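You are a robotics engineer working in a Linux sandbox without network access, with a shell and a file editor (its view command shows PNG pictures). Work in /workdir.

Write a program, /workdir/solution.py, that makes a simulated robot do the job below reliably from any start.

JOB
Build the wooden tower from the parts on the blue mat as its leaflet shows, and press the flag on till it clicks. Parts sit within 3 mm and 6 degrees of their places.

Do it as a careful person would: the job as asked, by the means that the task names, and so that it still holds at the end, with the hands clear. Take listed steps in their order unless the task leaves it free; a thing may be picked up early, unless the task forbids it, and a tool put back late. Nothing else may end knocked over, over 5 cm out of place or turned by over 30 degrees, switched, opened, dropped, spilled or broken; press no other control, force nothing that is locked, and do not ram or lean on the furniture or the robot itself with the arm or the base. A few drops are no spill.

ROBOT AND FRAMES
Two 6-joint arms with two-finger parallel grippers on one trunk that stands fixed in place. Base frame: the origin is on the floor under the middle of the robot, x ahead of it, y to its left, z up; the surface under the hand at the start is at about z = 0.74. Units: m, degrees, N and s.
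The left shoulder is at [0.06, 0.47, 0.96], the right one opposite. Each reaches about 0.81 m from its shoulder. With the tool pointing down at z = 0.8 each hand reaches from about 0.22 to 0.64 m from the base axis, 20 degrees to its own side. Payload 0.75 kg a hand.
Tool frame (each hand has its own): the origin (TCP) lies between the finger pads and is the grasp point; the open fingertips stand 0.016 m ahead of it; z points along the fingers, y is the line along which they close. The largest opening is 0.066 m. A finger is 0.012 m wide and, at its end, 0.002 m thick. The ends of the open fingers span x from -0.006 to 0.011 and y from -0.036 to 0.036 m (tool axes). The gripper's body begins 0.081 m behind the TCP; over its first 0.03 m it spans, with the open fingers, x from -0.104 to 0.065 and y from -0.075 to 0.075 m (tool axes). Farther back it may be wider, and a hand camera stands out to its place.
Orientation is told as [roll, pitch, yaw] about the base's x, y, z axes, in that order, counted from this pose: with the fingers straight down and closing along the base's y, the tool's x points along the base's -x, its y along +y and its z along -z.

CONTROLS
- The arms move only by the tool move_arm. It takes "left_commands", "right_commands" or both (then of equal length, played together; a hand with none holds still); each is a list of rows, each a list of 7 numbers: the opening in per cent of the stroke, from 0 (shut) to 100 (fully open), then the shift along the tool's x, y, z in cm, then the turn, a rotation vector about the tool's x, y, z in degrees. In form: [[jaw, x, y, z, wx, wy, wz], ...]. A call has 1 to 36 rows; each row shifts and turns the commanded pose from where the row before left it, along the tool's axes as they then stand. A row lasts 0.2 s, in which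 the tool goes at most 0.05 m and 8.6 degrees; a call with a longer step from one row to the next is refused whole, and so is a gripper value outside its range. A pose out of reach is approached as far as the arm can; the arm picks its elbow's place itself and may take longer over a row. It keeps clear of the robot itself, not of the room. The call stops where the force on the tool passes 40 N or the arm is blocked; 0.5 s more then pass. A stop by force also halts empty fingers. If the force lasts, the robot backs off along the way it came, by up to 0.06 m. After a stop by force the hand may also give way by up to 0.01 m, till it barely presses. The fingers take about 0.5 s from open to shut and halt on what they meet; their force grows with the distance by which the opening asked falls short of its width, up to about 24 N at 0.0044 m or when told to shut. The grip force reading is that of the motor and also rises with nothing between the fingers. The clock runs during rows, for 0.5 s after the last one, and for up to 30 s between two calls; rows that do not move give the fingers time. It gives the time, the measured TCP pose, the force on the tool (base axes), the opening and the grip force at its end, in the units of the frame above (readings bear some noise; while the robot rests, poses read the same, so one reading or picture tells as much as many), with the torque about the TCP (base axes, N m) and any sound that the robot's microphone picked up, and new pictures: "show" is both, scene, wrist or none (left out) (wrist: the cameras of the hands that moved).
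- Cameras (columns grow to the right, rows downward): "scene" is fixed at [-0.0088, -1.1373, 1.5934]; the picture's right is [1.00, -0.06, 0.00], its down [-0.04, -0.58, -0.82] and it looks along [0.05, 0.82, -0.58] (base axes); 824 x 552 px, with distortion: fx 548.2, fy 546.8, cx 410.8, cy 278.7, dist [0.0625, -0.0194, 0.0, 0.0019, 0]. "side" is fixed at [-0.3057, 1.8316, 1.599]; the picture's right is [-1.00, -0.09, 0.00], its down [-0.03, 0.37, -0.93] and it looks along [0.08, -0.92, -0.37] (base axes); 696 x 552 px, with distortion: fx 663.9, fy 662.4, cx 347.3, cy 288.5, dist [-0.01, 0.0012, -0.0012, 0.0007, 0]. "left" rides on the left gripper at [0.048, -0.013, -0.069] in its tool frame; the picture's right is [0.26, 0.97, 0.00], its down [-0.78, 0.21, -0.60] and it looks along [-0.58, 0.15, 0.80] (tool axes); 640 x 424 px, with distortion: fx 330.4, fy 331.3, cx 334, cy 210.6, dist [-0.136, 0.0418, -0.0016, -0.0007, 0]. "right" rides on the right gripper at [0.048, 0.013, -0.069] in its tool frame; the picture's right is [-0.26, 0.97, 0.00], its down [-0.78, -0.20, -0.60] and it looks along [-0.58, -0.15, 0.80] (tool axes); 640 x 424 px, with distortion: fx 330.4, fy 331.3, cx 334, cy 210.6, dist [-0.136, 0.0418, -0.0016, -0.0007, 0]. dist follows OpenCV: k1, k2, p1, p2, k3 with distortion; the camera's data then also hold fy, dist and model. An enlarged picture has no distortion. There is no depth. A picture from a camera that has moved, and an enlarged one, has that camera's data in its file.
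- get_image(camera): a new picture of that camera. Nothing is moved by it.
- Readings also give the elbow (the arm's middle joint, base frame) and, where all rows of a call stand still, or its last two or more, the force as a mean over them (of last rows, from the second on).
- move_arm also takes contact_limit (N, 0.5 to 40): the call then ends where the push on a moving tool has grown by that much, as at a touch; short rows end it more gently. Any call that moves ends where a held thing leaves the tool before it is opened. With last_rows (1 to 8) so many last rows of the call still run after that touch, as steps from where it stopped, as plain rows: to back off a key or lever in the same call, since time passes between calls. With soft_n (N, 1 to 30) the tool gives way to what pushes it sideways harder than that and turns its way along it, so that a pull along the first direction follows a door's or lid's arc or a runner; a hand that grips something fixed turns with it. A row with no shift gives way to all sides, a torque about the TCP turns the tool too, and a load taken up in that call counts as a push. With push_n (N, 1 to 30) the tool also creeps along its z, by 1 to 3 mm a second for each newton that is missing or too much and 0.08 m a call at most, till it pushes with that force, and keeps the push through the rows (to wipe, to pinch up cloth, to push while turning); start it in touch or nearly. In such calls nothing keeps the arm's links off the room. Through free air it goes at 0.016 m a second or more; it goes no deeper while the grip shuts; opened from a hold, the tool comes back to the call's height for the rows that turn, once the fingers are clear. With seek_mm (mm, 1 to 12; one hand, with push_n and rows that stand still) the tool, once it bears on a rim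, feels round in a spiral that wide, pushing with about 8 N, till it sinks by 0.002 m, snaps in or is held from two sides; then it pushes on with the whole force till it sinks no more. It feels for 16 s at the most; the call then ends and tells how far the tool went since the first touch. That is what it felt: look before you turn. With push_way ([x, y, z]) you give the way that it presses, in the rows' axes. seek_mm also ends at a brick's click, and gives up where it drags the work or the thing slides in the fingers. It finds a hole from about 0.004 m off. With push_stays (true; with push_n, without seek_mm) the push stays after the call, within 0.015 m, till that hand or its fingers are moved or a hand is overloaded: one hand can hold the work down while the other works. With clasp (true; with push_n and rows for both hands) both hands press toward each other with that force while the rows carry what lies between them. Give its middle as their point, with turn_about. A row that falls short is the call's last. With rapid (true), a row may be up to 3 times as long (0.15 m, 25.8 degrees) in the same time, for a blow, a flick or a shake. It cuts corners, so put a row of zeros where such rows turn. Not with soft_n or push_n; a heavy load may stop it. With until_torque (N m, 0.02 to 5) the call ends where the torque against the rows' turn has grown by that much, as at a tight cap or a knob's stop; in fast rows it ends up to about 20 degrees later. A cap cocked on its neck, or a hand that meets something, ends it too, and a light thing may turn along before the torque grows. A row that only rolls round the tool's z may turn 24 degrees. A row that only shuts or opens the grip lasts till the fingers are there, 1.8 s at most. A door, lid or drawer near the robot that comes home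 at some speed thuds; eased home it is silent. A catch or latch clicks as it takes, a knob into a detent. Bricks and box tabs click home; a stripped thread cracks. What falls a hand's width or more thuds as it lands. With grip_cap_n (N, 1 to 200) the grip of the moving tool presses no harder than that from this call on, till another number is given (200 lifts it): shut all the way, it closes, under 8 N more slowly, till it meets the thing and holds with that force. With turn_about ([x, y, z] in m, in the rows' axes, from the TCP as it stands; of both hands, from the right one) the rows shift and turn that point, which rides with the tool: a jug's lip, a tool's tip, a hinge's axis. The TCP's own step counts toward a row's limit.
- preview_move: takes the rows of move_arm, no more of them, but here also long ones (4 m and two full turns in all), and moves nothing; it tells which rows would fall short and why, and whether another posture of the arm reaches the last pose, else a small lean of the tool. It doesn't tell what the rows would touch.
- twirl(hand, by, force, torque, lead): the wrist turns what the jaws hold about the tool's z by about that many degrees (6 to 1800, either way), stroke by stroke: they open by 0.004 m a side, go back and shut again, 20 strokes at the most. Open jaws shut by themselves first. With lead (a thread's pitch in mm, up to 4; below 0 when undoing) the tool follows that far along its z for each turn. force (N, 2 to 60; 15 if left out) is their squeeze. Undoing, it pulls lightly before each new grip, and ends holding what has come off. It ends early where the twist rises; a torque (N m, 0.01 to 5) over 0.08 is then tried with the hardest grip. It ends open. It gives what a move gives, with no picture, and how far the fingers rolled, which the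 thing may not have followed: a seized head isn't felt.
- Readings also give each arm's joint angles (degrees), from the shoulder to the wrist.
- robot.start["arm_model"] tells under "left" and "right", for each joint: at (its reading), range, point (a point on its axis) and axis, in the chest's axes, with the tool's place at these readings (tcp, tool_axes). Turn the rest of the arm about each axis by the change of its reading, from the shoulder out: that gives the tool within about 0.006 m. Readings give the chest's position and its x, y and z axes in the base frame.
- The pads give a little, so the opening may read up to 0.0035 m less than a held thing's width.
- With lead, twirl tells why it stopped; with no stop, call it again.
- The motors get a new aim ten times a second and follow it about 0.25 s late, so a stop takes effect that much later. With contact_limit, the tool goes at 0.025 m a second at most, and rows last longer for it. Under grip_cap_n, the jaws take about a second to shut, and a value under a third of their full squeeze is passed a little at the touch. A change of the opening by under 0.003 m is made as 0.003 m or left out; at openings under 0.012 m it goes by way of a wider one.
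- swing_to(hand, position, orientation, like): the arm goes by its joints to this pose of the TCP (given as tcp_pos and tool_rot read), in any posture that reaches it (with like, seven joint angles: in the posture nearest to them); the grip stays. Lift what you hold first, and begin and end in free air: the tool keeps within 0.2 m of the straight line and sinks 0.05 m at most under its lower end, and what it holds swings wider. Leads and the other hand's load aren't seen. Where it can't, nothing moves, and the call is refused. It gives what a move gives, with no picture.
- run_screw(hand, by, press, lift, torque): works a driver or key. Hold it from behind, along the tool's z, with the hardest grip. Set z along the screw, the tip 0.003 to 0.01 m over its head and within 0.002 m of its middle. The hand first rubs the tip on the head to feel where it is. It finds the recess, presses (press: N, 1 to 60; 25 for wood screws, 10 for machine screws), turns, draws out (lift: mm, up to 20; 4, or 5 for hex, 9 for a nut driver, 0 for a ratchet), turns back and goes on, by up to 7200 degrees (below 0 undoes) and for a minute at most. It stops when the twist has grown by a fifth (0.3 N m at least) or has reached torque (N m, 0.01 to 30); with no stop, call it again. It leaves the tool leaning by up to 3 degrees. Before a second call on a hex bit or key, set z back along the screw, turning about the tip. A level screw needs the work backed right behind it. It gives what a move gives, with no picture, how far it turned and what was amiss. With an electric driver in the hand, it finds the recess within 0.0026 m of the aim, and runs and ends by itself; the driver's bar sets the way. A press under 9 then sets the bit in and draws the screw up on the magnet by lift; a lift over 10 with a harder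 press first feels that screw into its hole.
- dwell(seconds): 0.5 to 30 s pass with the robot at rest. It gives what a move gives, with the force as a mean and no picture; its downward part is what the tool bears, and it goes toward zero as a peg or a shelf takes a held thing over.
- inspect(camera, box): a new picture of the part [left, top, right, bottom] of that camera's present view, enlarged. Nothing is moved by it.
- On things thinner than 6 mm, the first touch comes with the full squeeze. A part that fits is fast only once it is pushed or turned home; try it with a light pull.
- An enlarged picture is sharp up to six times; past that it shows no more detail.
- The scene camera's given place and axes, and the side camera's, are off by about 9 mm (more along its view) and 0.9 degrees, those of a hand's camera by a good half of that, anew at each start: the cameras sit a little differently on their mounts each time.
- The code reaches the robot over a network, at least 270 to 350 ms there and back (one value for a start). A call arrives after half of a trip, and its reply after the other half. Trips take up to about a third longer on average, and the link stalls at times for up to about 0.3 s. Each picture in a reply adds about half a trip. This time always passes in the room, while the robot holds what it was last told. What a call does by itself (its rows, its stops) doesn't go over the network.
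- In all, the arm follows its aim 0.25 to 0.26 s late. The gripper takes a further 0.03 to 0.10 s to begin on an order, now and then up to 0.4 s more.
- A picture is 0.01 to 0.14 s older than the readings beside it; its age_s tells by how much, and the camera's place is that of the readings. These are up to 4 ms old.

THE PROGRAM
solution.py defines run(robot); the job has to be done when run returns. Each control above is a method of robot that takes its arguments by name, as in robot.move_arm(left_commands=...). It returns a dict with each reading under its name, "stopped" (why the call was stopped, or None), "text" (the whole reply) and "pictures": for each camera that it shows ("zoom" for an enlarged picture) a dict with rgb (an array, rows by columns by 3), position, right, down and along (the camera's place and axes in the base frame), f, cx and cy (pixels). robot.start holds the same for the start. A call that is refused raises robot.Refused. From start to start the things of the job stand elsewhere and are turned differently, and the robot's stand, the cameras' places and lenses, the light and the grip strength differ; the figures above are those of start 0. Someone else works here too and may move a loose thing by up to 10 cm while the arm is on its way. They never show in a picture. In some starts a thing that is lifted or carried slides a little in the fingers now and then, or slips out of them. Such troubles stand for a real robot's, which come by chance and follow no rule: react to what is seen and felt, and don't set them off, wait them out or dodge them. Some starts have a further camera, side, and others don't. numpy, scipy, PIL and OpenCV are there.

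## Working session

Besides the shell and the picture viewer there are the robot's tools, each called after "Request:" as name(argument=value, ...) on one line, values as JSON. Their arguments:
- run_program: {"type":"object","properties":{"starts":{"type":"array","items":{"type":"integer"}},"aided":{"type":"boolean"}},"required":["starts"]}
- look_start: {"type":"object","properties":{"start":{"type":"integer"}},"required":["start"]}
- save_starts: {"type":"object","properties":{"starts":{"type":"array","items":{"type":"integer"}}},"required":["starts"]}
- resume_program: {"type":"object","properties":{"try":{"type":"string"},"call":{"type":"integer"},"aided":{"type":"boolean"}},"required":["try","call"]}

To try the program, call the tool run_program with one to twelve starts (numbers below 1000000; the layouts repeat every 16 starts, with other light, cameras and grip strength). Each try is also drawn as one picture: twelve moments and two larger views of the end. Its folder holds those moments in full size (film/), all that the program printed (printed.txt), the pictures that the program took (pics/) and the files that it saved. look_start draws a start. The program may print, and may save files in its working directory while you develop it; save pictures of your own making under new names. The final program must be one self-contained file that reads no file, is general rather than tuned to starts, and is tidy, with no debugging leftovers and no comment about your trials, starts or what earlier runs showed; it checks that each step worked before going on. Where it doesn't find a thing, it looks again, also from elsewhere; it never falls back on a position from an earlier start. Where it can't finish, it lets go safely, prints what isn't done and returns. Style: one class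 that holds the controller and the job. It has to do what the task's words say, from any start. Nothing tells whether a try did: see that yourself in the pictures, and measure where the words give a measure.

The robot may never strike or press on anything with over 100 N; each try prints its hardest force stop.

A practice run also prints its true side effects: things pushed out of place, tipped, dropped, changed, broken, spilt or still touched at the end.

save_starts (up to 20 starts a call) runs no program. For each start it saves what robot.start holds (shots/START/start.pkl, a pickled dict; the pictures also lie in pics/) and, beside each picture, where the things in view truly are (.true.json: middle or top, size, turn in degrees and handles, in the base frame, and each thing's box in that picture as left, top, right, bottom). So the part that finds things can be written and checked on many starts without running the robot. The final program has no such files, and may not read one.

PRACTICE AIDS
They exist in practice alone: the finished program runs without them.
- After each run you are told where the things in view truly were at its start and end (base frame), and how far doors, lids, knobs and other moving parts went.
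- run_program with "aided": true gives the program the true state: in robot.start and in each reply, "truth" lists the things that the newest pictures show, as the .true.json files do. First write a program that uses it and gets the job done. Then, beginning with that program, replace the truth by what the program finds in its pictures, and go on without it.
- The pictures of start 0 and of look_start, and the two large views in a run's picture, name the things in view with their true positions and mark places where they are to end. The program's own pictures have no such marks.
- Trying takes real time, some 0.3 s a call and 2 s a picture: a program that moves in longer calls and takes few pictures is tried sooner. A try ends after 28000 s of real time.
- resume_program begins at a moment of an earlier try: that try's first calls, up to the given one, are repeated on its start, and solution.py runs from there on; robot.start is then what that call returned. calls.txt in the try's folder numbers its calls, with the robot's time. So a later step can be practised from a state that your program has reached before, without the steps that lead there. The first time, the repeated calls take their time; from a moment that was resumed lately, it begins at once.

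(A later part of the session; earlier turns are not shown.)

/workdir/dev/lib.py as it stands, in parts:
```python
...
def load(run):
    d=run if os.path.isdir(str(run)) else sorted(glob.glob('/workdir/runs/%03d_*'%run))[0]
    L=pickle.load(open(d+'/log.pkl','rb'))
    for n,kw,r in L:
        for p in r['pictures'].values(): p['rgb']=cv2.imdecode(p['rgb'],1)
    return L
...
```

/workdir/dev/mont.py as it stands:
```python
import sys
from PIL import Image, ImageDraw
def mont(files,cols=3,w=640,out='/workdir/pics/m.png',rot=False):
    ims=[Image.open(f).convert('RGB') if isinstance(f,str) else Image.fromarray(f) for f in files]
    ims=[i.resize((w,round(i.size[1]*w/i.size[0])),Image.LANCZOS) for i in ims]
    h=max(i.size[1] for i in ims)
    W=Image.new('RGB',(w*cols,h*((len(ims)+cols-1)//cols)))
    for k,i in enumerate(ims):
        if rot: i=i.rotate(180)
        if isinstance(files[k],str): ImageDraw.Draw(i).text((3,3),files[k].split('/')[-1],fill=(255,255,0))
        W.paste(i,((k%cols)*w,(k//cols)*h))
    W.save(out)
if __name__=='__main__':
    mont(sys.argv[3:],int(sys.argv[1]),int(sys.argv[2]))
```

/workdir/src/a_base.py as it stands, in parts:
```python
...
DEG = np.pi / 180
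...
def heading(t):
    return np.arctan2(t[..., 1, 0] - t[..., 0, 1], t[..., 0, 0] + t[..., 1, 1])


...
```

```bash
cd /workdir; cat src/c_vision.py src/d_plan.py
```

```text
# ---------------------------------------------------------------- matching shapes to pictures
#
# A body is a pair of a shape and its pose. A spread holds the standard deviations
# of a pose: three of the shape's centre and three of its turn, in the base's axes.


def make_view(picture, camera, cover=()):
    """A picture without distortion, the camera's pose, and the bodies that hide things in it."""
    rgb, focal, middle = picture["rgb"], picture["f"], np.array([picture["cx"], picture["cy"]])
    if "dist" in picture:
        lens, ideal = (np.array([[focal, 0, middle[0]], [0, fy, middle[1]], [0, 0, 1]]) for fy in (picture["fy"], focal))
        maps = cv2.initUndistortRectifyMap(lens, np.array(picture["dist"]), None, ideal, rgb.shape[1::-1], cv2.CV_32FC1)
        rgb = cv2.remap(rgb, *maps, cv2.INTER_CUBIC)
    return Record(rgb=rgb.astype("f4"), focal=focal, middle=middle, size=np.array(rgb.shape[1::-1]),
                  camera=camera, eye=camera[:3, 3], cover=list(cover), filtered={})


def project(view, points):
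    """Pixels of points, and the points in the camera's axes."""
    local = (points - view.eye) @ view.camera[:3, :3]
    return local[..., :2] / np.maximum(local[..., 2:], 1) * view.focal + view.middle, local


def in_picture(view, pixels, margin=4):
    return ((pixels > margin) & (pixels < view.size - 1 - margin)).all(-1)


def pixels_per_mm(view, point):
    return view.focal / max(project(view, point)[1][2], 20)


def silhouette(view, bodies):
    mask = np.zeros(view.rgb.shape[:2], np.uint8)
    for shape, at in bodies:
        for solid in shape.solids:
            pixels = project(view, apply(at, solid))[0].clip(-9000, 9000)
            cv2.fillConvexPoly(mask, cv2.convexHull(pixels.round().astype(np.int32)), 1)
    return mask


def hidden(points, eye, bodies):
    """Which of the points the bodies hide from the eye."""
    out = np.zeros(len(points), bool)
    for shape, at in bodies:
        back = inv(at)
        start = apply(back, points)
        ray = unit(apply(back, eye[None]) - start)
        near = np.flatnonzero(~out & (np.linalg.norm(np.cross(shape.centre - start, ray), axis=1) < shape.radius))
        normals = np.swapaxes(shape.planes[..., :3], 1, 2)
        height = (start[near] + 0.5 * ray[near]) @ normals + shape.planes[:, None, :, 3] + 0.02
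        rate = ray[near] @ normals + 1e-9
        reach = -height / rate
        out[near] = (np.where(rate < 0, reach, 0).max(2).clip(0) < np.where(rate > 0, reach, 1e4).min(2)).any(0)
    return out


def facing(shape, at, eye):
    """Indices of the edge points that would show if nothing stood before them."""
    first, second = (shape.normals * unit(apply(inv(at), eye[None]) - shape.points)).sum(2)
    return np.flatnonzero(np.select([shape.kind == PRINTED, shape.kind == OUTLINE],
                                    [first > 0.22, first * second < 0], np.maximum(first, second) > 0.02))


def edge_points(view, bodies, cover=None):
    """The edge points of the bodies in the picture; with a cover, only those that nothing hides."""
    points, along, kind = [], [], []
    for shape, at in bodies:
        index = facing(shape, at, view.eye)
        points.append(apply(at, shape.points[index]))
        along.append(shape.along[index] @ at[:3, :3].T)
        kind.append(shape.kind[index])
    points, along, kind = map(np.concatenate, (points, along, kind))
    if cover is not None:
        keep = in_picture(view, project(view, points)[0])
        keep[keep] = ~hidden(points[keep], view.eye, bodies + cover)
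        points, along, kind = points[keep], along[keep], kind[keep]
    pixels, local = project(view, points)
    run = (project(view, points + 0.01 * along)[0] - pixels) / 0.01
    normal, scale = unit(run[:, ::-1] * [1, -1]), view.focal / np.maximum(local[:, 2:], 1)
    slope = (np.c_[normal, -(normal * (pixels - view.middle)).sum(1) / view.focal] * scale) @ view.camera[:3, :3].T
    return Record(points=points, pixels=pixels, normal=normal, slope=slope, printed=kind == PRINTED,
                  weight=np.minimum(1, np.linalg.norm(run, axis=1) / scale[:, 0]))


def derivatives(view, blur):
    """The colours' two slopes and the brightness's three curvatures, relative to the light nearby."""
    if blur not in view.filtered:
        smooth = cv2.GaussianBlur(view.rgb, (0, 0), blur)
        light = cv2.blur(smooth, (int(4 * blur) * 2 + 1,) * 2) + 25
        grey = smooth[..., :2].mean(2)
        bends = np.dstack([cv2.Sobel(grey, -1, *order, scale=blur ** 2 / 4) for order in ((2, 0), (1, 1), (0, 2))])
        view.filtered[blur] = [cv2.Sobel(smooth, -1, *order, scale=blur / 8) / light for order in ((1, 0), (0, 1))]
        view.filtered[blur].append(bends / light[..., :2].mean(2, keepdims=True))
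    return view.filtered[blur]


def edge_offers(view, edges, reach):
    """For each edge point, the offsets and strengths of the best like-running edges of the picture near it."""
    blur = 1.2 if reach < 12 else 2.4
    steps = np.arange(-int(2 * reach / blur) - 1, int(2 * reach / blur) + 2) * blur / 2
    normal = edges.normal[:, None, None]
    taps = (edges.pixels[:, None, None] + steps[:, None, None] * normal
            + np.array([[-2], [0], [2]]) * blur * normal[..., ::-1] * [1, -1])
    gx, gy, bend = (cv2.remap(layer, taps.astype("f4").reshape(len(taps), -1, 2), None, cv2.INTER_LINEAR)
                    .reshape(len(taps), -1, 3, 3).mean(2) for layer in derivatives(view, blur))
    a, b = edges.normal.T[..., None]
    xx, xy, yy = np.moveaxis(bend, 2, 0)
    printed = edges.printed[:, None]
    across = np.where(printed, xx * a * a + 2 * xy * a * b + yy * b * b,
                      np.linalg.norm(gx * a[..., None] + gy * b[..., None], axis=2))
    astray = np.where(printed, abs(xx * b * b - 2 * xy * a * b + yy * a * a) + abs((yy - xx) * a * b + xy * (a * a - b * b)),
                      np.linalg.norm(gy * a[..., None] - gx * b[..., None], axis=2))
    before, here, after = across[:, :-2], across[:, 1:-1], across[:, 2:]
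    peak = (here > before) & (here >= after)
    offsets = steps[1:-1] + peak * blur / 4 * (before - after) / np.minimum(before + after - 2 * here, -1e-9)
    strength = np.maximum(across - 1.5 * astray, 0)[:, 1:-1] * peak
    strength = strength ** 2 / (strength ** 2 + 0.02 ** 2) * np.sqrt(strength / (strength.max(1, keepdims=True) + 1e-9))
    best = np.argsort(-strength, 1)[:, :4]
    return np.take_along_axis(offsets, best, 1), np.take_along_axis(strength, best, 1)


def agree(offsets, strength, expected, width):
    """The offset that each edge point most likely has, and the belief that it has been found at all."""
    belief = strength * np.exp(-0.5 * ((offsets - expected[:, None]) / width) ** 2)
    total = belief.sum(1)
    return (belief * offsets).sum(1) / (total + 1e-9), total / (total + 0.15)


def fit(view, shape, guess, spread, widths=(3, 2, 1.4, 1, 1), start=None, cover=(), attached=()):
    """Lays a shape's edges, and those of the bodies attached to it, onto the picture's.

    The result holds the pose, the share of the visible edges that were found (score),
    the number of visible edge points (seen) and the weight of the evidence (information).
    """
    at, prior = guess if start is None else start, np.diag(np.asarray(spread, float) ** -2)
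    for width in widths:
        edges = edge_points(view, [(shape, at)] + [(s, at @ t) for s, t in attached], view.cover + list(cover))
        if len(edges.points) < 8:
            return Record(pose=at, score=0.0, seen=0, information=0 * prior)
        offers = edge_offers(view, edges, 3 * width)
        slope = np.c_[edges.slope, np.cross(edges.points - centre_of(shape, at), edges.slope)]
        pull, step = prior @ offset(at, guess, shape.centre), np.zeros(6)
        for _ in range(5):
            offsets, belief = agree(*offers, slope @ step, width)
            weighted = slope.T * belief * edges.weight * 0.4 / width ** 2
            step = np.linalg.solve(weighted @ slope + prior, weighted @ offsets + pull)
        at = nudge(at, step, shape.centre)
    score = np.average(agree(*offers, slope @ step, 1.0)[1], weights=edges.weight)
    return Record(pose=at, score=score, seen=len(slope), information=weighted @ slope)


def edge_likeness(view, slack):
    """For eight directions, how much each pixel looks like lying within slack of such an edge."""
    if ("likeness", slack) not in view.filtered:
        gx, gy, _ = derivatives(view, 1.2)
        covered = cv2.dilate(silhouette(view, view.cover), np.ones((9, 9))) > 0
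        layers = []
        for a, b in zip(np.cos(np.arange(8) * np.pi / 8).tolist(), np.sin(np.arange(8) * np.pi / 8).tolist()):
            edge = (np.linalg.norm(gx * a + gy * b, axis=2) - 2 * np.linalg.norm(gy * a - gx * b, axis=2)).clip(0) ** 2
            edge = cv2.dilate(edge / (edge + 0.03 ** 2), cv2.getStructuringElement(cv2.MORPH_ELLIPSE, (slack | 1,) * 2))
            layers.append(np.where(covered, 0.2, cv2.GaussianBlur(edge, (0, 0), slack / 2.5)))
        view.filtered["likeness", slack] = np.pad(layers, ((0, 0), (1, 1), (1, 1)), constant_values=0.2)
    return view.filtered["likeness", slack]


def rate(view, bodies, shifts, slack, cover=None):
    """A quick score of the bodies for each of many small shifts."""
    edges = edge_points(view, bodies, cover)
    if not len(edges.points):
        return np.zeros(len(shifts))
    some = np.linspace(0, len(edges.points) - 1, min(90, len(edges.points))).astype(int)
    layers = edge_likeness(view, slack)
    layer = np.round(np.arctan2(*edges.normal[some].T[::-1]) * 8 / np.pi).astype(int) % 8
    x, y, z = (project(view, edges.points[some])[1].T[:, None].astype("f4")
               + (shifts @ view.camera[:3, :3]).T[..., None].astype("f4"))
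    column, row = ((v / z * float(view.focal) + float(mid + 1.5)).astype(np.int32).clip(0, size + 1)
                   for v, mid, size in zip((x, y), view.middle, view.size))
    return layers[layer, row, column].mean(1)


def search(view, shape, guess, spread, cover=(), attached=(), tries=3):
    """Like fit, for a guess that may be too far off for the nearest edges to be the right ones."""
    scale = pixels_per_mm(view, centre_of(shape, guess))
    pitch = np.clip(max(spread[:3]) / 3, 3 / scale, 10 / scale)

    def around(deviations, step):
        steps = grid(*(np.arange(-n, n + 1) for n in (2.5 * np.array(deviations) / step).astype(int))) * step
        steps = steps[np.linalg.norm(steps / deviations, axis=1) < 2.8]
        return steps, 0.005 * ((steps / deviations) ** 2).sum(1)

    (shifts, shift_cost), found = around(spread[:3], pitch), []
    for turn, turn_cost in zip(*around(spread[3:], max(2 * pitch / shape.radius, max(spread[3:]) / 4))):
        at = nudge(guess, np.r_[0, 0, 0, turn], shape.centre)
        scores = rate(view, [(shape, at)] + [(s, at @ t) for s, t in attached], shifts,
                      int(np.ceil(pitch * scale / 2) * 2 - 1), list(cover) or None) - shift_cost - turn_cost
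        found += [(scores[k], pose(shifts[k]) @ at) for k in np.argsort(-scores)[:tries]]
    starts = [guess] + [at for _, at in sorted(found, key=lambda entry: -entry[0])[:tries]]
    widths = np.geomspace(max(2.0, 0.5 * pitch * scale), 1, 5)
    return max((fit(view, shape, guess, spread, widths, at, cover, attached) for at in starts), key=lambda f: f.score)


def candidates(view, shape, rests, middle, reach, level, count):
    """The likeliest poses of a shape that rests within reach of the middle; level gives the height below it."""
    scale = pixels_per_mm(view, middle)
    pitch = max(3.6 / scale, shape.radius / 20, 1.5)
    spots = grid(*[np.arange(-reach, reach, pitch)] * 2, [0]) + middle
    spots[:, 2] = level(spots)
    spots = spots[in_picture(view, project(view, spots + shape.centre[2] * Z)[0], 12)]
    span = np.linalg.norm((shape.corners - shape.centre)[:, :2], axis=1).max()
    turns = [spin(Z, yaw) @ rest for rest in rests for yaw in (
        np.arange(0, 2 * np.pi / len(shape.alike), 2 * pitch / span) if rest[2, 2] > 0.99 else
        np.arange(0, 2 * np.pi, 2 * pitch / shape.radius))]
    tiles = np.round((spots - middle) / 150) @ [100, 1, 0]
    best, which, found = np.zeros(len(spots)), np.zeros(len(spots), int), []
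    for inside in (tiles == tile for tile in np.unique(tiles)):
        centre = spots[inside].mean(0)
        scores = [rate(view, [(shape, pose(centre) @ turn)], spots[inside] - centre, int(pitch * scale) | 1) for turn in turns]
        best[inside], which[inside] = np.max(scores, 0), np.argmax(scores, 0)
    while len(found) < count and best.any():
        k = best.argmax()
        found.append(pose(spots[k]) @ turns[which[k]])
        best[np.linalg.norm(spots - spots[k], axis=1) < 0.5 * span] = 0
    return found


# ---------------------------------------------------------------- grasps and free room

PAD = np.array([3.5, 0, 13])
STAND_OFF = 36
MAP_CORNER, MAP_SIZE = np.array([100, -700]), np.array([800, 1400])
HAND_BOXES = [((-39, -79, -100), (30, 79, -69)), ((-42, -29, -132), (19, 29, -82)), ((-116, -28, -137), (-40, 28, -89)),
              ((37, -28, -94), (67, 28, -64)), ((-39, -39, -240), (39, 39, -130))]


def shell(low, high, spacing):
    """Points on the faces of a box."""
    points = grid(*(np.linspace(a, b, 2 + int((b - a) / spacing)) for a, b in zip(low, high)))
    return points[((points == low) | (points == high)).any(1)]


def skin(solid):
    """Points on the faces of a solid that is given by two rings of four corners."""
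    u, v, w = grid(np.linspace(0, 1, 4), (0, 1), np.linspace(0, 1, 6)).T
    ring = np.c_[(1 - u) * (1 - v), u * (1 - v), u * v, (1 - u) * v]
    return np.c_[ring * (1 - w[:, None]), ring * w[:, None]] @ solid


FINGER_POINTS = np.concatenate([skin(solid) for shape in FINGERS.values() for solid in shape.solids])
HAND_POINTS = np.concatenate([FINGER_POINTS] + [shell(*box, 16) for box in HAND_BOXES])
SPREADING = np.outer(np.repeat([-0.5, 0.5, 0], [len(FINGER_POINTS) // 2] * 2 + [len(HAND_POINTS) - len(FINGER_POINTS)]), Y)
FOREARM_POINTS = grid(np.arange(-280, 0, 14), (-33, 0, 33), (-33, 0, 33))


def hand_points(opening):
    return HAND_POINTS + np.multiply.outer(opening, SPREADING)


def arm_points(hand, q, carried):
    """Points on the forearm and points that ride with the tool, at the joint angles q."""
    _, wrist, tool = arm_poses(hand, q)
    return np.concatenate([apply(tool, carried), apply(wrist, FOREARM_POINTS)], -2)


def touches(shape, points):
    """Whether any of a set of points lies in the shape or very near it."""
    return np.any([(points @ planes[:, :3].T + planes[:, 3]).max(-1).min(-1) < 1 for planes in shape.planes], 0)


def make_grasps(shape, *pinches):
    """Tool poses in a part's axes. A pinch is a point, the line along which the fingers close, and the width there."""
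    tools, widths = [], []
    for point, line, width in pinches:
        frame = pose(point, Rotation.align_vectors([line], [Y])[0].as_rotvec())
        about = spin(Y, np.arange(0, 360, 10) * DEG)[:, None] @ POINTING_DOWN @ spin(Z, np.array([0, np.pi]))
        tools += list((shape.alike[:, None, None] @ frame @ about @ pose(-PAD)).reshape(-1, 4, 4))
        widths += [width] * (len(tools) - len(widths))
    keep = np.unique(np.round(tools, 3) + 0.0, axis=0, return_index=True)[1]
    tools, widths = np.array(tools)[keep], np.array(widths)[keep]
    openings, blocked = np.minimum(widths + 10, FULL_OPENING), False
    for back in (0, 8, 18):
        blocked |= touches(shape, apply(tools, hand_points(openings)[:, :len(FINGER_POINTS)] - back * Z))
        for side, digit in FINGERS.items():
            at = tools @ pose(np.outer(side * openings / 2, Y) - back * Z)
            blocked |= touches(digit, apply(inv(at), shape.points[shape.kind != PRINTED][::3]))
    return Record(tools=tools[~blocked], widths=widths[~blocked], openings=openings[~blocked])


def leaning(point, lean, width):
    return [(point, np.r_[axis[:2] * np.cos(lean), -np.sin(lean)], width) for axis in (X, Y)]


def all_round(height, width, degrees):
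    return [((0, 0, height), (np.cos(angle), np.sin(angle), 0), width) for angle in np.array(degrees) * DEG]


PINCHES = {
    "base": [((0, 70.7, 12), Y, 8.6), ((49, 70.2, 12), Y, 9.6), ((-49, 70.2, 12), Y, 9.6)],
    "large leg": leaning((8.7, 8.7, 42), 18 * DEG, 25),
    "arch": [((0, 0, 38), Y, 11.8), ((0, 0, 12), X, 54)],
    "large deck": [((0, 31.5, 5.5), Y, 37)],
    "small leg": leaning((5, 5, 32), 15 * DEG, 16),
    "small deck": [((0, 0, 5.5), Y, 58)],
    "wide shaft": [((0, 0, 28), Y, 30)],
    "middle shaft": [((0, 0, 24), Y, 23)],
    "narrow shaft": [((0, 0, 21), Y, 18)],
    "cabin": [((0, 0, 7.5), Y, 26)],
    "dome": all_round(7.5, 19, range(0, 90, 15)),
    "flag": all_round(6.5, 14, range(-80, 81, 20)),
}
GRASPS = {name: make_grasps(SHAPES[name], *pinches) for name, pinches in PINCHES.items()}


def cells(points):
    return tuple(np.moveaxis((points[..., :2] - MAP_CORNER).clip(0, MAP_SIZE - 1).astype(int), -1, 0))


def height_map(bodies, floor, margin):
    """The height of what stands on each square millimetre, with all bodies grown by the margin."""
    heights = np.full(MAP_SIZE, floor, "f4")
    for shape, at in bodies:
        for solid, planes in zip(shape.solids, shape.planes @ inv(at)):
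            rows, columns = (slice(max(c.min() - int(margin) - 1, 0), c.max() + int(margin) + 2) for c in cells(apply(at, solid)))
            patch = heights[rows, columns]
            x, y = np.indices(patch.shape)[..., None] + (MAP_CORNER + [rows.start, columns.start] + 0.5)[:, None, None, None]
            upward = planes[:, 2] > -1e-6
            levels = (margin - planes[:, 3] - x * planes[:, 0] - y * planes[:, 1]) / np.where(upward, planes[:, 2] + 2e-6, planes[:, 2])
            top = levels[..., upward].min(2)
            np.maximum(patch, top * (top > levels[..., ~upward].max(2)), out=patch)
    return heights


def intrusion(heights, points):
    """How far the deepest of a set of points lies under the heights."""
    return (heights[cells(points)] - points[..., 2]).max(-1)


def outline(points):
    """The map's cells in the convex hull of the points."""
    hull = cv2.convexHull(np.transpose(cells(points)[::-1]).astype(np.int32).copy())
    return cv2.fillConvexPoly(np.zeros(MAP_SIZE, np.uint8), hull, 1) > 0


def distance_from(taken):
    return cv2.distanceTransform((~taken).astype(np.uint8), cv2.DIST_L2, 5)
```

```bash
cd /workdir; cat src/e_ctrl.py src/f_look.py; cat dev/hook.py dev/mk.sh dev/lib.py
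```

```text
# ---------------------------------------------------------------- the controller and the job

TABLE = 740.0
FRICTION = np.array([0.33, 0.26, 0.25, 0.08, 0.07, 0.28]) * DEG
COMPLIANCE = np.array([0, 1, 1.1, 6, 1.8, 0]) * DEG / 100
PARKED = np.array([0, -12, 100, 0, 92, 0]) * DEG


def sag(hand, q):
    """By how much the joints must be aimed beyond q to bear the arm's weight there."""
    frames = arm_poses(hand, q[..., None, :] + 1e-6 * np.eye(7, 6))
    energy = sum(share * frame[..., 2, 3] for share, frame in zip((0.17, 0.105, 0.065), frames))
    return COMPLIANCE * (energy[..., :6] - energy[..., 6:]) / 1e-6


class TowerBuilder:
    def __init__(self, robot):
        self.robot = robot
        self.table = TABLE
        self.arms = {hand: Record(hand=hand, error=np.zeros(6), bias=np.zeros(6), friction=FRICTION.copy(),
                                  aim=None, jaw=FULL_OPENING, held=None) for hand in HANDS}
        self.base = Record(name="base", shape=SHAPES["base"], pose=None)
        self.note(robot.start)

    # ------------------------------------------------------------ moving

    def note(self, reading):
        for hand, arm in self.arms.items():
            arm.q, arm.opening = read_joints(reading, hand), reading[hand + "_width"] * 1000
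        self.reading = reading
        return reading

    def tool(self, arm):
        """Where the tool truly is."""
        return forward(arm.hand, arm.q + arm.error)

    def joints(self, arm, tool):
        """The readings at which the tool truly has this pose."""
        return backward(arm.hand, tool) - arm.error

    def anchor(self, arm):
        """Makes the commanded pose, from which all rows count, a known one."""
        arm.aim = arm.q + sag(arm.hand, arm.q) + arm.bias
        aim = forward(arm.hand, arm.aim)
        turn = Rotation.from_rotvec(rotvec(aim @ POINTING_DOWN)).as_euler("xyz", degrees=True)
        self.note(self.robot.swing_to(hand=arm.hand, position=(aim[:3, 3] / 1000).tolist(), orientation=turn.tolist()))

    def send(self, arm, aims, **options):
        """Leads the commanded pose through these joint angles, a row for each or as many as it takes."""
        path = [arm.aim]
        for aim in aims:
            step = offset(*forward(arm.hand, np.array([path[-1], aim])))
            count = max(np.linalg.norm(step[:3]) / 45, np.linalg.norm(step[3:]) / (8 * DEG), 1)
            path += list(np.linspace(path[-1], aim, int(np.ceil(count)) + 1)[1:])
        poses = forward(arm.hand, np.array(path))
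        steps = inv(poses[:-1]) @ poses[1:]
        rows = np.c_[np.full(len(steps), 100 * arm.jaw / FULL_OPENING).clip(0, 100), steps[:, :3, 3] / 10, rotvec(steps) / DEG]
        for part in np.array_split(rows, -(-len(rows) // 36)):
            if self.note(self.robot.move_arm(**{arm.hand + "_commands": part.tolist()}, **options))["stopped"]:
                arm.aim = arm.q
                return False
        arm.aim = path[-1]
        return True

    def follow(self, arm, path, learn=True, **options):
        """Moves through these readings, aiming beyond them by the sag and the friction of each joint."""
        path = np.r_[[arm.q], path]
        way = np.sign(np.diff(path, axis=0)) * (np.ptp(path, axis=0) > 0.03 * DEG)
        weight = sag(arm.hand, path)
        aims = path + weight + arm.bias + (arm.friction + 0.38 * abs(weight)) * np.r_[0.8 * way[:1], way]
        if not self.send(arm, np.r_[aims, aims[-1:]], **options):
            return False
        if learn:
            short = (path[-1] - arm.q).clip(-0.4 * DEG, 0.4 * DEG) * (abs(path[-1] - path[0]) > 0.3 * DEG)
            arm.bias += 0.15 * short
            arm.friction += 0.1 * short * way[-1]
        return True

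    def travel(self, arm, tool):
        goal = self.joints(arm, tool)
        step = offset(self.tool(arm), tool)
        count = 2 + int(max(np.linalg.norm(step[:3]) / 32, abs(goal - arm.q).max() / (6 * DEG)))
        share = np.arange(1, count + 1) / count
        return self.follow(arm, arm.q + np.outer(share - 0.1 * np.sin(2 * np.pi * share), goal - arm.q))

    def stroke(self, arm, tool, pace=12.0, **options):
        """Moves the tool along a straight line, by pace in each row."""
        start = self.tool(arm)
        step = offset(start, tool)
        count = int(np.ceil(max(np.linalg.norm(step[:3]) / pace, np.linalg.norm(step[3:]) / (6 * DEG), 1)))
        poses = nudge(start, np.outer(np.arange(1, count + 1) / count, step))
        return self.follow(arm, self.joints(arm, poses), **options)

    def grip(self, arm, opening, **options):
        arm.jaw = opening
        return self.send(arm, [arm.aim] * 2, **options)

    def park(self, arm):
        self.travel(arm, forward(arm.hand, PARKED))

    # ------------------------------------------------------------ looking

    def view(self, arm, picture):
        tool = self.tool(arm)
        return make_view(picture, tool @ arm.mount, fingers_at(tool, arm.opening))

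    def snapshot(self, arm):
        return self.robot.get_image(camera=arm.hand)["pictures"][arm.hand]

    def enlarge(self, arm, box):
        return self.view(arm, self.robot.inspect(camera=arm.hand, box=[round(v) for v in box])["pictures"]["zoom"])

    def zoom(self, arm, points, margin):
        """An enlarged view that holds the points and a margin round them."""
        lens = self.robot.start["pictures"][arm.hand]
        size, local = np.array(lens["rgb"].shape[1::-1]), apply(inv(self.tool(arm) @ arm.mount), points)
        rays = np.concatenate([(local[:, :2] + side * margin) / local[:, 2:].clip(20) for side in (-1, 1)]).clip(-1.1, 1.1)
        bend = np.polyval([*lens["dist"][1::-1], 1], (rays ** 2).sum(1, keepdims=True))
        pixels = (rays * bend * lens["f"] + [lens["cx"], lens["cy"]]).clip(0, size)
        half = size / 2 * max(*np.ptp(pixels, axis=0) / size, 1 / 6)
        middle = np.clip((pixels.min(0) + pixels.max(0)) / 2, half, size - half)
        return self.enlarge(arm, np.r_[middle - half, middle + half])

    def viewpoints(self, arm, target, distance):
        """Tool poses in reach from which the camera has the target above the fingertips."""
        yaw, tilt, side = grid(np.arange(-90, 91, 15) * DEG, np.arange(-20, 46, 5) * DEG, np.arange(-30, 31, 10) * DEG).T
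        turned = spin(Z, yaw) @ spin(Y, -tilt) @ spin(X, side) @ POINTING_DOWN
        tools = pose(target) @ turned @ pose(-apply(arm.mount, distance * unit(np.array([[0, -0.3, 1]])))[0])
        return tools[joint_room(self.joints(arm, tools)) > 4 * DEG]

    def face(self, arm, target, distance, yaw=0, tilt=0):
        """Turns the camera to the target, with the tool as near to the wished yaw and tilt as can be."""
        tools = self.viewpoints(arm, target, distance)
        miss = rotvec(tools @ inv(spin(Z, yaw) @ spin(Y, -tilt) @ POINTING_DOWN))
        if len(tools):
            self.travel(arm, tools[np.linalg.norm(miss * [1, 1, 0.4], axis=1).argmin()])
        return len(tools) > 0

    # ------------------------------------------------------------ calibrating

    def find_mount(self, arm, pictures):
        """Finds where the camera sits on the hand, from the fingers in its pictures."""
        given, camera = self.robot.start["pictures"][arm.hand], np.eye(4)
        camera[:3] = np.c_[given["right"], given["down"], given["along"], np.array(given["position"]) * 1000]
        mount = inv(read_tool(self.robot.start, arm.hand)) @ pose(camera[:3, 3], rotvec(camera))
        view = make_view({**given, "rgb": np.mean([picture["rgb"] for picture in pictures], 0, "f4")}, mount)
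        (far, far_at), (near, near_at) = fingers_at(np.eye(4), arm.opening)
        spread, attached = [5, 3.5, 5] + [0.4 * DEG] * 3, [(far, inv(near_at) @ far_at)]
        found = search(view, near, near_at, spread, attached=attached, tries=6)
        found = fit(view, near, near_at, spread, start=found.pose, attached=attached)
        arm.mount = near_at @ inv(found.pose) @ mount
        return found.score

    def first_sight(self, arm):
        """Finds the camera's mount, and the base, which may seem askew to an arm that is not calibrated."""
        shape, pictures = SHAPES["base"], [self.robot.start["pictures"][arm.hand]]
        self.find_mount(arm, pictures)
        for x, y, yaw in ((540, -30, 0), (540, 0, 0.5), (560, 120, 0), (560, -160, 0), (420, 0, -0.5)):
            target = np.array([x, y, TABLE])
            self.face(arm, target, 440, yaw)
            pictures.append(self.snapshot(arm))
            if len(pictures) > 2:
                print("mount", self.find_mount(arm, pictures))
                view = self.view(arm, pictures[-1])
                fits = [fit(view, shape, at, [20, 20, 20, 0.08, 0.08, 0.1], (5, 4, 3, 2, 1.5, 1, 1))
                        for at in candidates(view, shape, RESTS["base"][:1], target, 280, lambda spots: TABLE, 8)]
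                found = max(fits, key=lambda f: f.score * (f.seen > 150))
                print("base", np.round([f.score for f in fits], 2), found.pose[:3, 3])
                if found.score > 0.5:
                    return found

    def adjust(self, sightings):
        """Finds the joint offsets, and the base's place, that best explain all sightings of the base."""
        shape, start = SHAPES["base"], pose([*sightings[0].base[:2, 3], TABLE], heading(sightings[0].base) * Z)

        def unpack(x):
            return dict(zip(HANDS, x[:12].reshape(2, 6) * DEG)), start @ pose(x[12:15], x[15] * DEG * Z)

        def misses(x):
            errors, base = unpack(x)
            return np.r_[np.ravel([s.weight @ offset(base, forward(s.hand, s.q + errors[s.hand]) @ s.seen, shape.centre)
                                   for s in sightings]), x / ([1, 1, 1, 3, 1.5, 3] * 2 + [99, 99, 0.7, 99])]

        result = least_squares(misses, np.zeros(16), loss="soft_l1", f_scale=2)
        errors, self.base.pose = unpack(result.x)
        for hand, arm in self.arms.items():
            arm.error = errors[hand]
        return np.sqrt(np.mean(result.fun ** 2))

    def calibrate(self):
        """Looks at the base from several sides with each hand, to learn how far the joint readings are off."""
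        shape, sightings = SHAPES["base"], []
        for arm, side in zip(self.arms.values(), (1, -1)):
            found = self.first_sight(arm)
            if sightings:
                found.pose = min(found.pose @ shape.alike, key=lambda at: abs(heading(at @ inv(self.base.pose))))
            for k, (distance, yaw, tilt) in enumerate([(0, 0, 0), (330, -45, 10), (250, -70, 25), (250, 0, 5), (280, 30, 25), (260, -40, -10)]):
                if k:
                    if not self.face(arm, self.base.pose[:3, 3], distance, side * yaw * DEG, tilt * DEG):
                        continue
                    view = self.zoom(arm, apply(self.base.pose, shape.corners), 12)
                    found = search(view, shape, self.base.pose, [6, 6, 4, 0.015, 0.015, 0.03])
                    found = fit(view, shape, found.pose, [6, 6, 6, 0.03, 0.03, 0.03])
                    print("  look", round(found.score, 2), offset(self.base.pose, found.pose) * U)
                if found.score > 0.5:
                    doubt = np.linalg.inv(found.information) + np.diag([0.7] * 3 + [0.2 * DEG] * 3) ** 2
                    sightings.append(Record(hand=arm.hand, q=arm.q, base=found.pose, seen=inv(self.tool(arm)) @ found.pose,
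                                            weight=np.linalg.inv(np.linalg.cholesky(doubt))))
                    print("  miss", self.adjust(sightings), arm.error / DEG, self.base.pose[:3, 3])
            self.park(arm)


import pickle, time
class Recorder:
    def __init__(s,robot): s.r=robot; s.start=robot.start; s.Refused=robot.Refused; s.log=[('start',{},s.slim(robot.start))]; s.t0=time.time()
    def slim(s,r):
        r=dict(r); r['pictures']={k:{**p,'rgb':cv2.imencode('.png',np.ascontiguousarray(p['rgb']))[1]} for k,p in (r.get('pictures') or {}).items()}; return r
    def __getattr__(s,name):
        def call(**kw):
            r=getattr(s.r,name)(**kw); s.log.append((name,kw,s.slim(r))); return r
        return call
    def save(s): pickle.dump(s.log,open('log.pkl','wb')); print('real time %.0f s, %d calls'%(time.time()-s.t0,len(s.log)))
MOVES=[]
_follow=TowerBuilder.follow
def follow_(s,arm,path,*a,**k):
    q0=arm.q; ok=_follow(s,arm,path,*a,**k); MOVES.append((arm.hand,q0,np.array(path),arm.aim.copy(),arm.q.copy(),ok,len(s.robot.log) if hasattr(s.robot,'log') else 0)); return ok
TowerBuilder.follow=follow_
np.set_printoptions(precision=2,suppress=True,linewidth=200)
U=np.array([1,1,1,1/DEG,1/DEG,1/DEG])
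def run(robot):
    rec=Recorder(robot)
    try: main(rec)
    finally: rec.save(); pickle.dump(MOVES,open('moves.pkl','wb'))
#!/bin/bash
# usage: mk.sh [exp.py]  (no argument: the final program)
cd /workdir
if [ -z "$1" ]; then cat src/[a-z]_*.py > solution.py; else cat src/[a-y]_*.py dev/hook.py "$@" > solution.py; fi
python3 -c "import ast;ast.parse(open('solution.py').read())" && wc -l solution.py
import sys,glob,pickle,json,time,os
sys.path.insert(0,'/workdir/dev')
open('/tmp/all.py','w').write(''.join(open(_f).read() for _f in sorted(glob.glob('/workdir/src/[a-y]_*.py')))); exec(compile(open('/tmp/all.py').read(),'/tmp/all.py','exec'))
from mont import mont
np.set_printoptions(precision=2,suppress=True,linewidth=200)
U=np.array([1,1,1,1/DEG,1/DEG,1/DEG])
def draw(v,bodies,img=None,k=1,cover=(),col=None):
    img=cv2.resize(v.rgb,None,fx=k,fy=k,interpolation=cv2.INTER_CUBIC).clip(0,255).astype('u1') if img is None else img
    e=edge_points(v,list(bodies),list(cover))
    for p,a,K in zip((e.pixels+.5)*k-.5,e.normal,e.printed):
        t=np.array([a[1],-a[0]])*1.5
        cv2.line(img,tuple(((p-t)*16).astype(int)),tuple(((p+t)*16).astype(int)),col or [(0,255,255),(255,0,0)][int(K)],1,cv2.LINE_AA,4)
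    return img
def campose(p):
    T=np.eye(4); T[:3,:3]=Rotation.from_matrix(np.c_[p['right'],p['down'],p['along']]).as_matrix(); T[:3,3]=np.array(p['position'])*1000; return T
def load(run):
    d=run if os.path.isdir(str(run)) else sorted(glob.glob('/workdir/runs/%03d_*'%run))[0]
    L=pickle.load(open(d+'/log.pkl','rb'))
    for n,kw,r in L:
        for p in r['pictures'].values(): p['rgb']=cv2.imdecode(p['rgb'],1)
    return L
class Dummy:
    class Refused(Exception): pass
    def __init__(s,L): s.start=L[0][2]
def shots(L):
    out=[]; last=None
    for i,(n,kw,r) in enumerate(L):
        if 'left_tcp_pos' in r: last=r
        if n in('get_image','inspect') and kw['camera'] in HANDS:
            h=kw['camera']; out.append(Record(i=i,hand=h,q=read_joints(last,h),opening=last[h+'_width']*1000,pic=list(r['pictures'].values())[0],r=last))
    return out
```

```bash
cd /workdir; cat dev/x_common.py dev/x_survey.py dev/t15.py dev/x_drag2.py; cat dev/mont.py; cat shots/0/pics/*scene*.true.json | head -60
```

```text
def setup0(robot,first=True):
    b=TowerBuilder(robot)
    for h,arm in b.arms.items():
        b.find_mount(arm,[robot.start['pictures'][h]]); b.anchor(arm)
    b.arms['left'].error=np.array([0.46,-0.28,0.13,-2.05,0.02,0.37])*DEG; b.arms['right'].error=np.array([0.93,-0.03,0.25,-3.17,0.03,-2.06])*DEG
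    return b
def zoom(b,arm,bodies,pad=25):
    p=b.robot.start['pictures'][arm.hand]; cam=b.tool(arm)@arm.mount
    P=apply(inv(cam),np.concatenate([apply(t,s.corners) for s,t in bodies])); n=P[:,:2]/P[:,2:]; r2=(n*n).sum(1,keepdims=True)
    px=n*(1-.136*r2+.042*r2*r2)*p['f']+[p['cx'],p['cy']]; lo,hi=px.min(0)-pad,px.max(0)+pad
    half=np.array([1.51,1])*np.clip(max((hi-lo)/[1.51,1])/2,36,211); c=np.clip((lo+hi)/2,half,[640,424]-half)
    return b.view(arm,b.robot.inspect(camera=arm.hand,box=np.r_[c-half,c+half].round().astype(int).tolist())['pictures']['zoom'])
def graspat(point,k,roll=0,tilt=0):
    return pose(point)@spin(Z,k*np.pi/2)@spin(X,roll*DEG)@spin(Y,-tilt*DEG)@POINTING_DOWN@pose([-3.5,0,-13])
def anyyaw(v,shape,T,reach=20):
    sh=np.c_[grid(np.arange(-reach,reach+1,1.5),np.arange(-reach,reach+1,1.5)),np.zeros(len(np.arange(-reach,reach+1,1.5))**2)]; c=[]
    for a in np.arange(0,360,10)*DEG:
        t=nudge(T,[0,0,0,0,0,a],shape.centre); s=rate(v,[(shape,t)],sh,5); c.append((s.max(),pose(sh[s.argmax()])@t))
    c.sort(key=lambda e:-e[0])
    return max((fit(v,shape,t,[5,5,2,.01,.01,.1],(4,3,2,1.5,1,1)) for s,t in c[:6]),key=lambda f:f.score)
def look_at(b,arm,name,T,reach=25,dist=(200,230)):
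    V=b.viewpoints(arm,T[:3,3],dist); b.travel(arm,V[np.linalg.norm(rotvec(V@POINTING_DOWN)*[1,1,.2],axis=1).argmin()])
    v=b.view(arm,b.snapshot(arm)); f=anyyaw(v,SHAPES[name],T,reach); print(name,'found',round(f.score,2),f.pose[:3,3],heading(f.pose@inv(T))/DEG); return f.pose
def pick(b,arm,name,T,g,w,lift=90):
    sh=SHAPES[name]; arm.jaw=min(w,FULL_OPENING); b.travel(arm,pose(90*Z)@T@g); b.stroke(arm,T@g@pose(-35*Z),20)
    v=zoom(b,arm,[(sh,T)]); f=search(v,sh,T,[2,2,1.5,.007,.007,.03]); print('  close',round(f.score,2),offset(T,f.pose)*U); T=f.pose
    b.stroke(arm,T@g@pose(-12*Z)); b.stroke(arm,T@g,6); print('  at',offset(T@g,b.tool(arm))*U); t0=b.tool(arm); b.grip(arm,0); print('  width',arm.opening)
    ok=b.stroke(arm,pose(lift*Z)@b.tool(arm),20) if lift else True
    return inv(t0)@T,ok
def main(robot):
    b=TowerBuilder(robot)
    for arm in b.arms.values(): b.anchor(arm)
    b.park(b.arms['right']); b.calibrate(); V=[]
    for arm,side in zip(b.arms.values(),(1,-1)):
        for x,y in((320,130),(320,380),(500,380),(680,380),(680,130),(500,130)):
            ok=b.face(arm,np.array([x,side*y,TABLE]),450,side*-.25,0.1); print(ok,b.tool(arm)[:3,3],rotvec(b.tool(arm)@POINTING_DOWN)/DEG)
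            v=b.enlarge(arm,[174,0,494,212]); V.append((np.array([x,side*y,TABLE]),v.rgb.astype('u1'),v.focal,v.middle,v.camera,b.tool(arm)))
        b.park(arm)
    pickle.dump((b.base.pose,{h:(a.error,a.mount) for h,a in b.arms.items()},V),open('survey.pkl','wb'))
exec(open('/workdir/dev/lib.py').read())
st=sys.argv[1]
B,cal,V=pickle.load(open('/workdir/runs/016_start%s/survey.pkl'%st,'rb'))
ims=[]; allf=[]
for target,rgb,f,mid,cam,tool in V:
    t0=time.time()
    v=make_view(dict(rgb=rgb,f=f,cx=mid[0],cy=mid[1]),cam,fingers_at(tool,66)+[(SHAPES['base'],B)]); fs=[]
    for name,shape in list(SHAPES.items())[1:]:
        rests=RESTS[name][1:3] if name=='flag' else RESTS[name][:1]
        for at in candidates(v,shape,rests,target,300,lambda s:740,5 if 'leg' in name or name=='arch' else 3):
            r=fit(v,shape,at,[3,3,3,.01,.01,.1],(2.5,2,1.4,1))
            r.name=name; r.share=r.seen/len(facing(shape,r.pose,v.eye)); fs.append(r)
    fs.sort(key=lambda r:-(r.score-.3)*min(1,r.share*1.5)); im=rgb.copy(); acc=[]
    for r in fs:
        c=centre_of(SHAPES[r.name],r.pose)
        if r.score<.4 or r.share<.25 or any(np.linalg.norm(c[:2]-o[:2])<25 for o in acc): continue
        acc.append(c); draw(v,[(SHAPES[r.name],r.pose)],im,col=(0,255,0) if r.score>.55 else (255,0,255)); p=project(v,c)[0].astype(int); cv2.putText(im,'%s %d'%(r.name[0]+r.name.split()[-1][:2],r.score*100),(p[0]+10,p[1]),0,.55,(255,255,255),2)
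    ims.append(im); print(round(time.time()-t0,1),end=' ')
cv2.imwrite('/workdir/pics/m.png',np.vstack([np.hstack([ims[i] for i in r]) for r in((0,5,4),(1,2,3),(6,11,10),(7,8,9))])[...,::-1])
def flat(T,n): return pose([*T[:2,3],740],[0,0,(heading(T)+np.pi/n)%(2*np.pi/n)-np.pi/n])
def main(robot):
    b=setup0(robot); arm=b.arms['right']; b.park(b.arms['left']); bs=SHAPES['base']
    F=pose([400,-140,747])
    for yaw,tilt in((0,0),(60,25),(-60,20),(0,35)):
        V=b.viewpoints(arm,F[:3,3],(225,)); want=spin(Z,yaw*DEG)@spin(Y,-tilt*DEG)@POINTING_DOWN
        b.travel(arm,V[np.linalg.norm(rotvec(V@inv(want)),axis=1).argmin()]); zoom(b,arm,[(SHAPES['dome'],F)],45)
    B=flat(look_at(b,arm,'base',pose([533,-97,740]),10,(260,)),4)
    g=graspat((0,-70.7,12),0,0,15); H,ok=pick(b,arm,'base',B,g,20,0)
    goal=pose([592,-95,740],[0,0,8*DEG]); ok=b.stroke(arm,goal@inv(H),6,learn=False); print('drag',ok,offset(goal,b.tool(arm)@H)*U,b.reading['right_wrist_force'],arm.opening)
    b.grip(arm,20); b.stroke(arm,pose(100*Z)@b.tool(arm),20)
import sys
from PIL import Image, ImageDraw
def mont(files,cols=3,w=640,out='/workdir/pics/m.png',rot=False):
    ims=[Image.open(f).convert('RGB') if isinstance(f,str) else Image.fromarray(f) for f in files]
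    ims=[i.resize((w,round(i.size[1]*w/i.size[0])),Image.LANCZOS) for i in ims]
    h=max(i.size[1] for i in ims)
    W=Image.new('RGB',(w*cols,h*((len(ims)+cols-1)//cols)))
    for k,i in enumerate(ims):
        if rot: i=i.rotate(180)
        if isinstance(files[k],str): ImageDraw.Draw(i).text((3,3),files[k].split('/')[-1],fill=(255,255,0))
        W.paste(i,((k%cols)*w,(k//cols)*h))
    W.save(out)
if __name__=='__main__':
    mont(sys.argv[3:],int(sys.argv[1]),int(sys.argv[2]))
{"time_s": 0.0, "things": [{"name": "tower base", "centre": [0.533, -0.097, 0.747], "size": [0.15, 0.15, 0.014], "yaw": -84.0, "tilt": 0, "foot_top_z": [0.74, 0.754], "box": [558, 292, 643, 339]}, {"name": "large tower leg", "centre": [0.558, 0.03, 0.773], "size": [0.042, 0.042, 0.066], "yaw": -66.0, "tilt": 0, "foot_top_z": [0.74, 0.806], "box": [584, 265, 604, 292]}, {"name": "large tower leg", "centre": [0.601, 0.135, 0.773], "size": [0.042, 0.042, 0.066], "yaw": -17.0, "tilt": 0, "foot_top_z": [0.74, 0.806], "box": [590, 247, 603, 268]}, {"name": "large tower leg", "centre": [0.487, 0.033, 0.773], "size": [0.042, 0.042, 0.066], "yaw": -90.0, "tilt": 0, "foot_top_z": [0.74, 0.806], "box": [559, 264, 576, 292]}, {"name": "large tower leg", "centre": [0.518, 0.142, 0.773], "size": [0.042, 0.042, 0.066], "yaw": 158.0, "tilt": 0, "foot_top_z": [0.74, 0.806], "box": [556, 243, 577, 267]}, {"name": "tower arch", "centre": [0.374, -0.262, 0.762], "size": [0.054, 0.012, 0.043], "yaw": 128.0, "tilt": 0, "foot_top_z": [0.74, 0.783], "box": [543, 347, 566, 372]}, {"name": "tower arch", "centre": [0.307, 0.128, 0.762], "size": [0.054, 0.012, 0.043], "yaw": -170.0, "tilt": 0, "foot_top_z": [0.74, 0.783], "box": [483, 256, 503, 272]}, {"name": "tower arch", "centre": [0.458, 0.114, 0.762], "size": [0.054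, 0.012, 0.043], "yaw": -74.0, "tilt": 0, "foot_top_z": [0.74, 0.783], "box": [540, 256, 555, 276]}, {"name": "tower arch", "centre": [0.282, 0.233, 0.762], "size": [0.054, 0.012, 0.043], "yaw": 124.0, "tilt": 0, "foot_top_z": [0.74, 0.783], "box": [471, 236, 486, 255]}, {"name": "large tower deck", "centre": [0.568, -0.262, 0.746], "size": [0.1, 0.1, 0.012], "yaw": -88.0, "tilt": 0, "foot_top_z": [0.74, 0.752], "box": [608, 343, 672, 379]}, {"name": "small tower leg", "centre": [0.299, 0.076, 0.766], "size": [0.026, 0.026, 0.052], "yaw": -161.0, "tilt": 0, "foot_top_z": [0.74, 0.792], "box": [488, 262, 499, 283]}, {"name": "small tower leg", "centre": [0.339, -0.179, 0.766], "size": [0.026, 0.026, 0.052], "yaw": -114.0, "tilt": 0, "foot_top_z": [0.74, 0.792], "box": [526, 320, 536, 344]}, {"name": "small tower leg", "centre": [0.4, 0.149, 0.766], "size": [0.026, 0.026, 0.052], "yaw": 164.0, "tilt": 0, "foot_top_z": [0.74, 0.792], "box": [518, 248, 530, 267]}, {"name": "small tower leg", "centre": [0.375, -0.037, 0.766], "size": [0.026, 0.026, 0.052], "yaw": -93.0, "tilt": 0, "foot_top_z": [0.74, 0.792], "box": [526, 286, 537, 307]}, {"name": "small tower deck", "centre": [0.36, -0.345, 0.746], "size": [0.058, 0.058, 0.012], "yaw": 147.0, "tilt": 0, "foot_top_z": [0.74, 0.752], "box": [540, 375, 576, 405]}, {"name": "wide tower shaft", "centre": [0.531, -0.361, 0.765], "size": [0.034, 0.034, 0.05], "yaw": 96.0, "tilt": 0, "foot_top_z": [0.74, 0.79], "box": [629, 376, 655, 402]}]}
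```

View /workdir/start0/pics/000_scene.png

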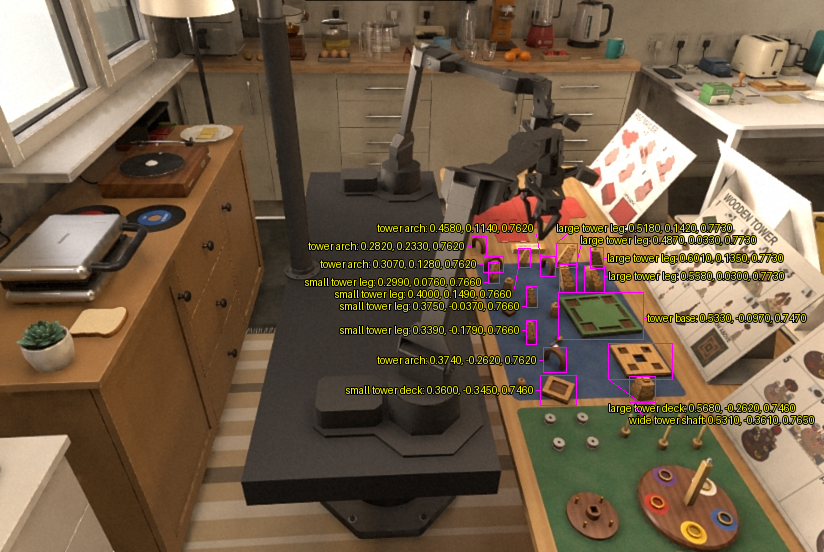

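```bash
cd /workdir; python3 - <<'E'
exec(open('dev/lib.py').read())
B,cal,V=pickle.load(open('/workdir/runs/016_start4/survey.pkl','rb'))
ims=[v[1] for v in V]
cv2.imwrite('/workdir/pics/m.png',cv2.resize(np.vstack([np.hstack([ims[i] for i in r]) for r in((0,5,4),(1,2,3),(6,11,10),(7,8,9))])[...,::-1],None,fx=.7,fy=.7,interpolation=cv2.INTER_AREA))
print(ims[0].shape,B[:3,3],heading(B)/DEG)
for s in range(16):
    th={}
    for f in glob.glob('shots/%d/pics/*.true.json'%s):
        for t in json.load(open(f))['things']: th[(t['name'],tuple(t['centre']))]=t
    b=[t for t in th.values() if t['name']=='tower base'][0]; d=[t for t in th.values() if t['name']=='large tower deck']
    print(s,b['centre'][:2],b['yaw'],len(th),[x['centre'][:2] for x in d])
E
```

```text
(422, 640, 3) [554.07  36.53 740.32] -0.9425528337589181
0 [0.533, -0.097] -84.0 16 [[0.568, -0.262]]
1 [0.559, -0.019] -164.0 16 [[0.586, -0.209]]
2 [0.501, 0.012] -92.0 16 [[0.563, -0.212]]
3 [0.483, -0.171] -92.0 16 [[0.611, -0.381]]
4 [0.55, 0.045] -90.0 16 [[0.619, -0.168]]
5 [0.545, -0.047] -94.0 16 [[0.605, -0.223]]
6 [0.55, -0.055] -90.0 16 [[0.533, -0.274]]
7 [0.597, 0.051] 91.0 16 [[0.594, -0.142]]
8 [0.517, -0.092] -94.0 16 [[0.543, -0.354]]
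9 [0.536, 0.007] 4.0 16 [[0.545, -0.162]]
10 [0.55, -0.055] -90.0 16 [[0.62, -0.248]]
11 [0.546, -0.053] 93.0 16 [[0.605, -0.24]]
12 [0.585, 0.086] -90.0 16 [[0.557, -0.112]]
13 [0.564, -0.006] -84.0 16 [[0.589, -0.231]]
14 [0.587, -0.015] -87.0 16 [[0.619, -0.196]]
15 [0.549, -0.047] -86.0 16 [[0.614, -0.238]]
```

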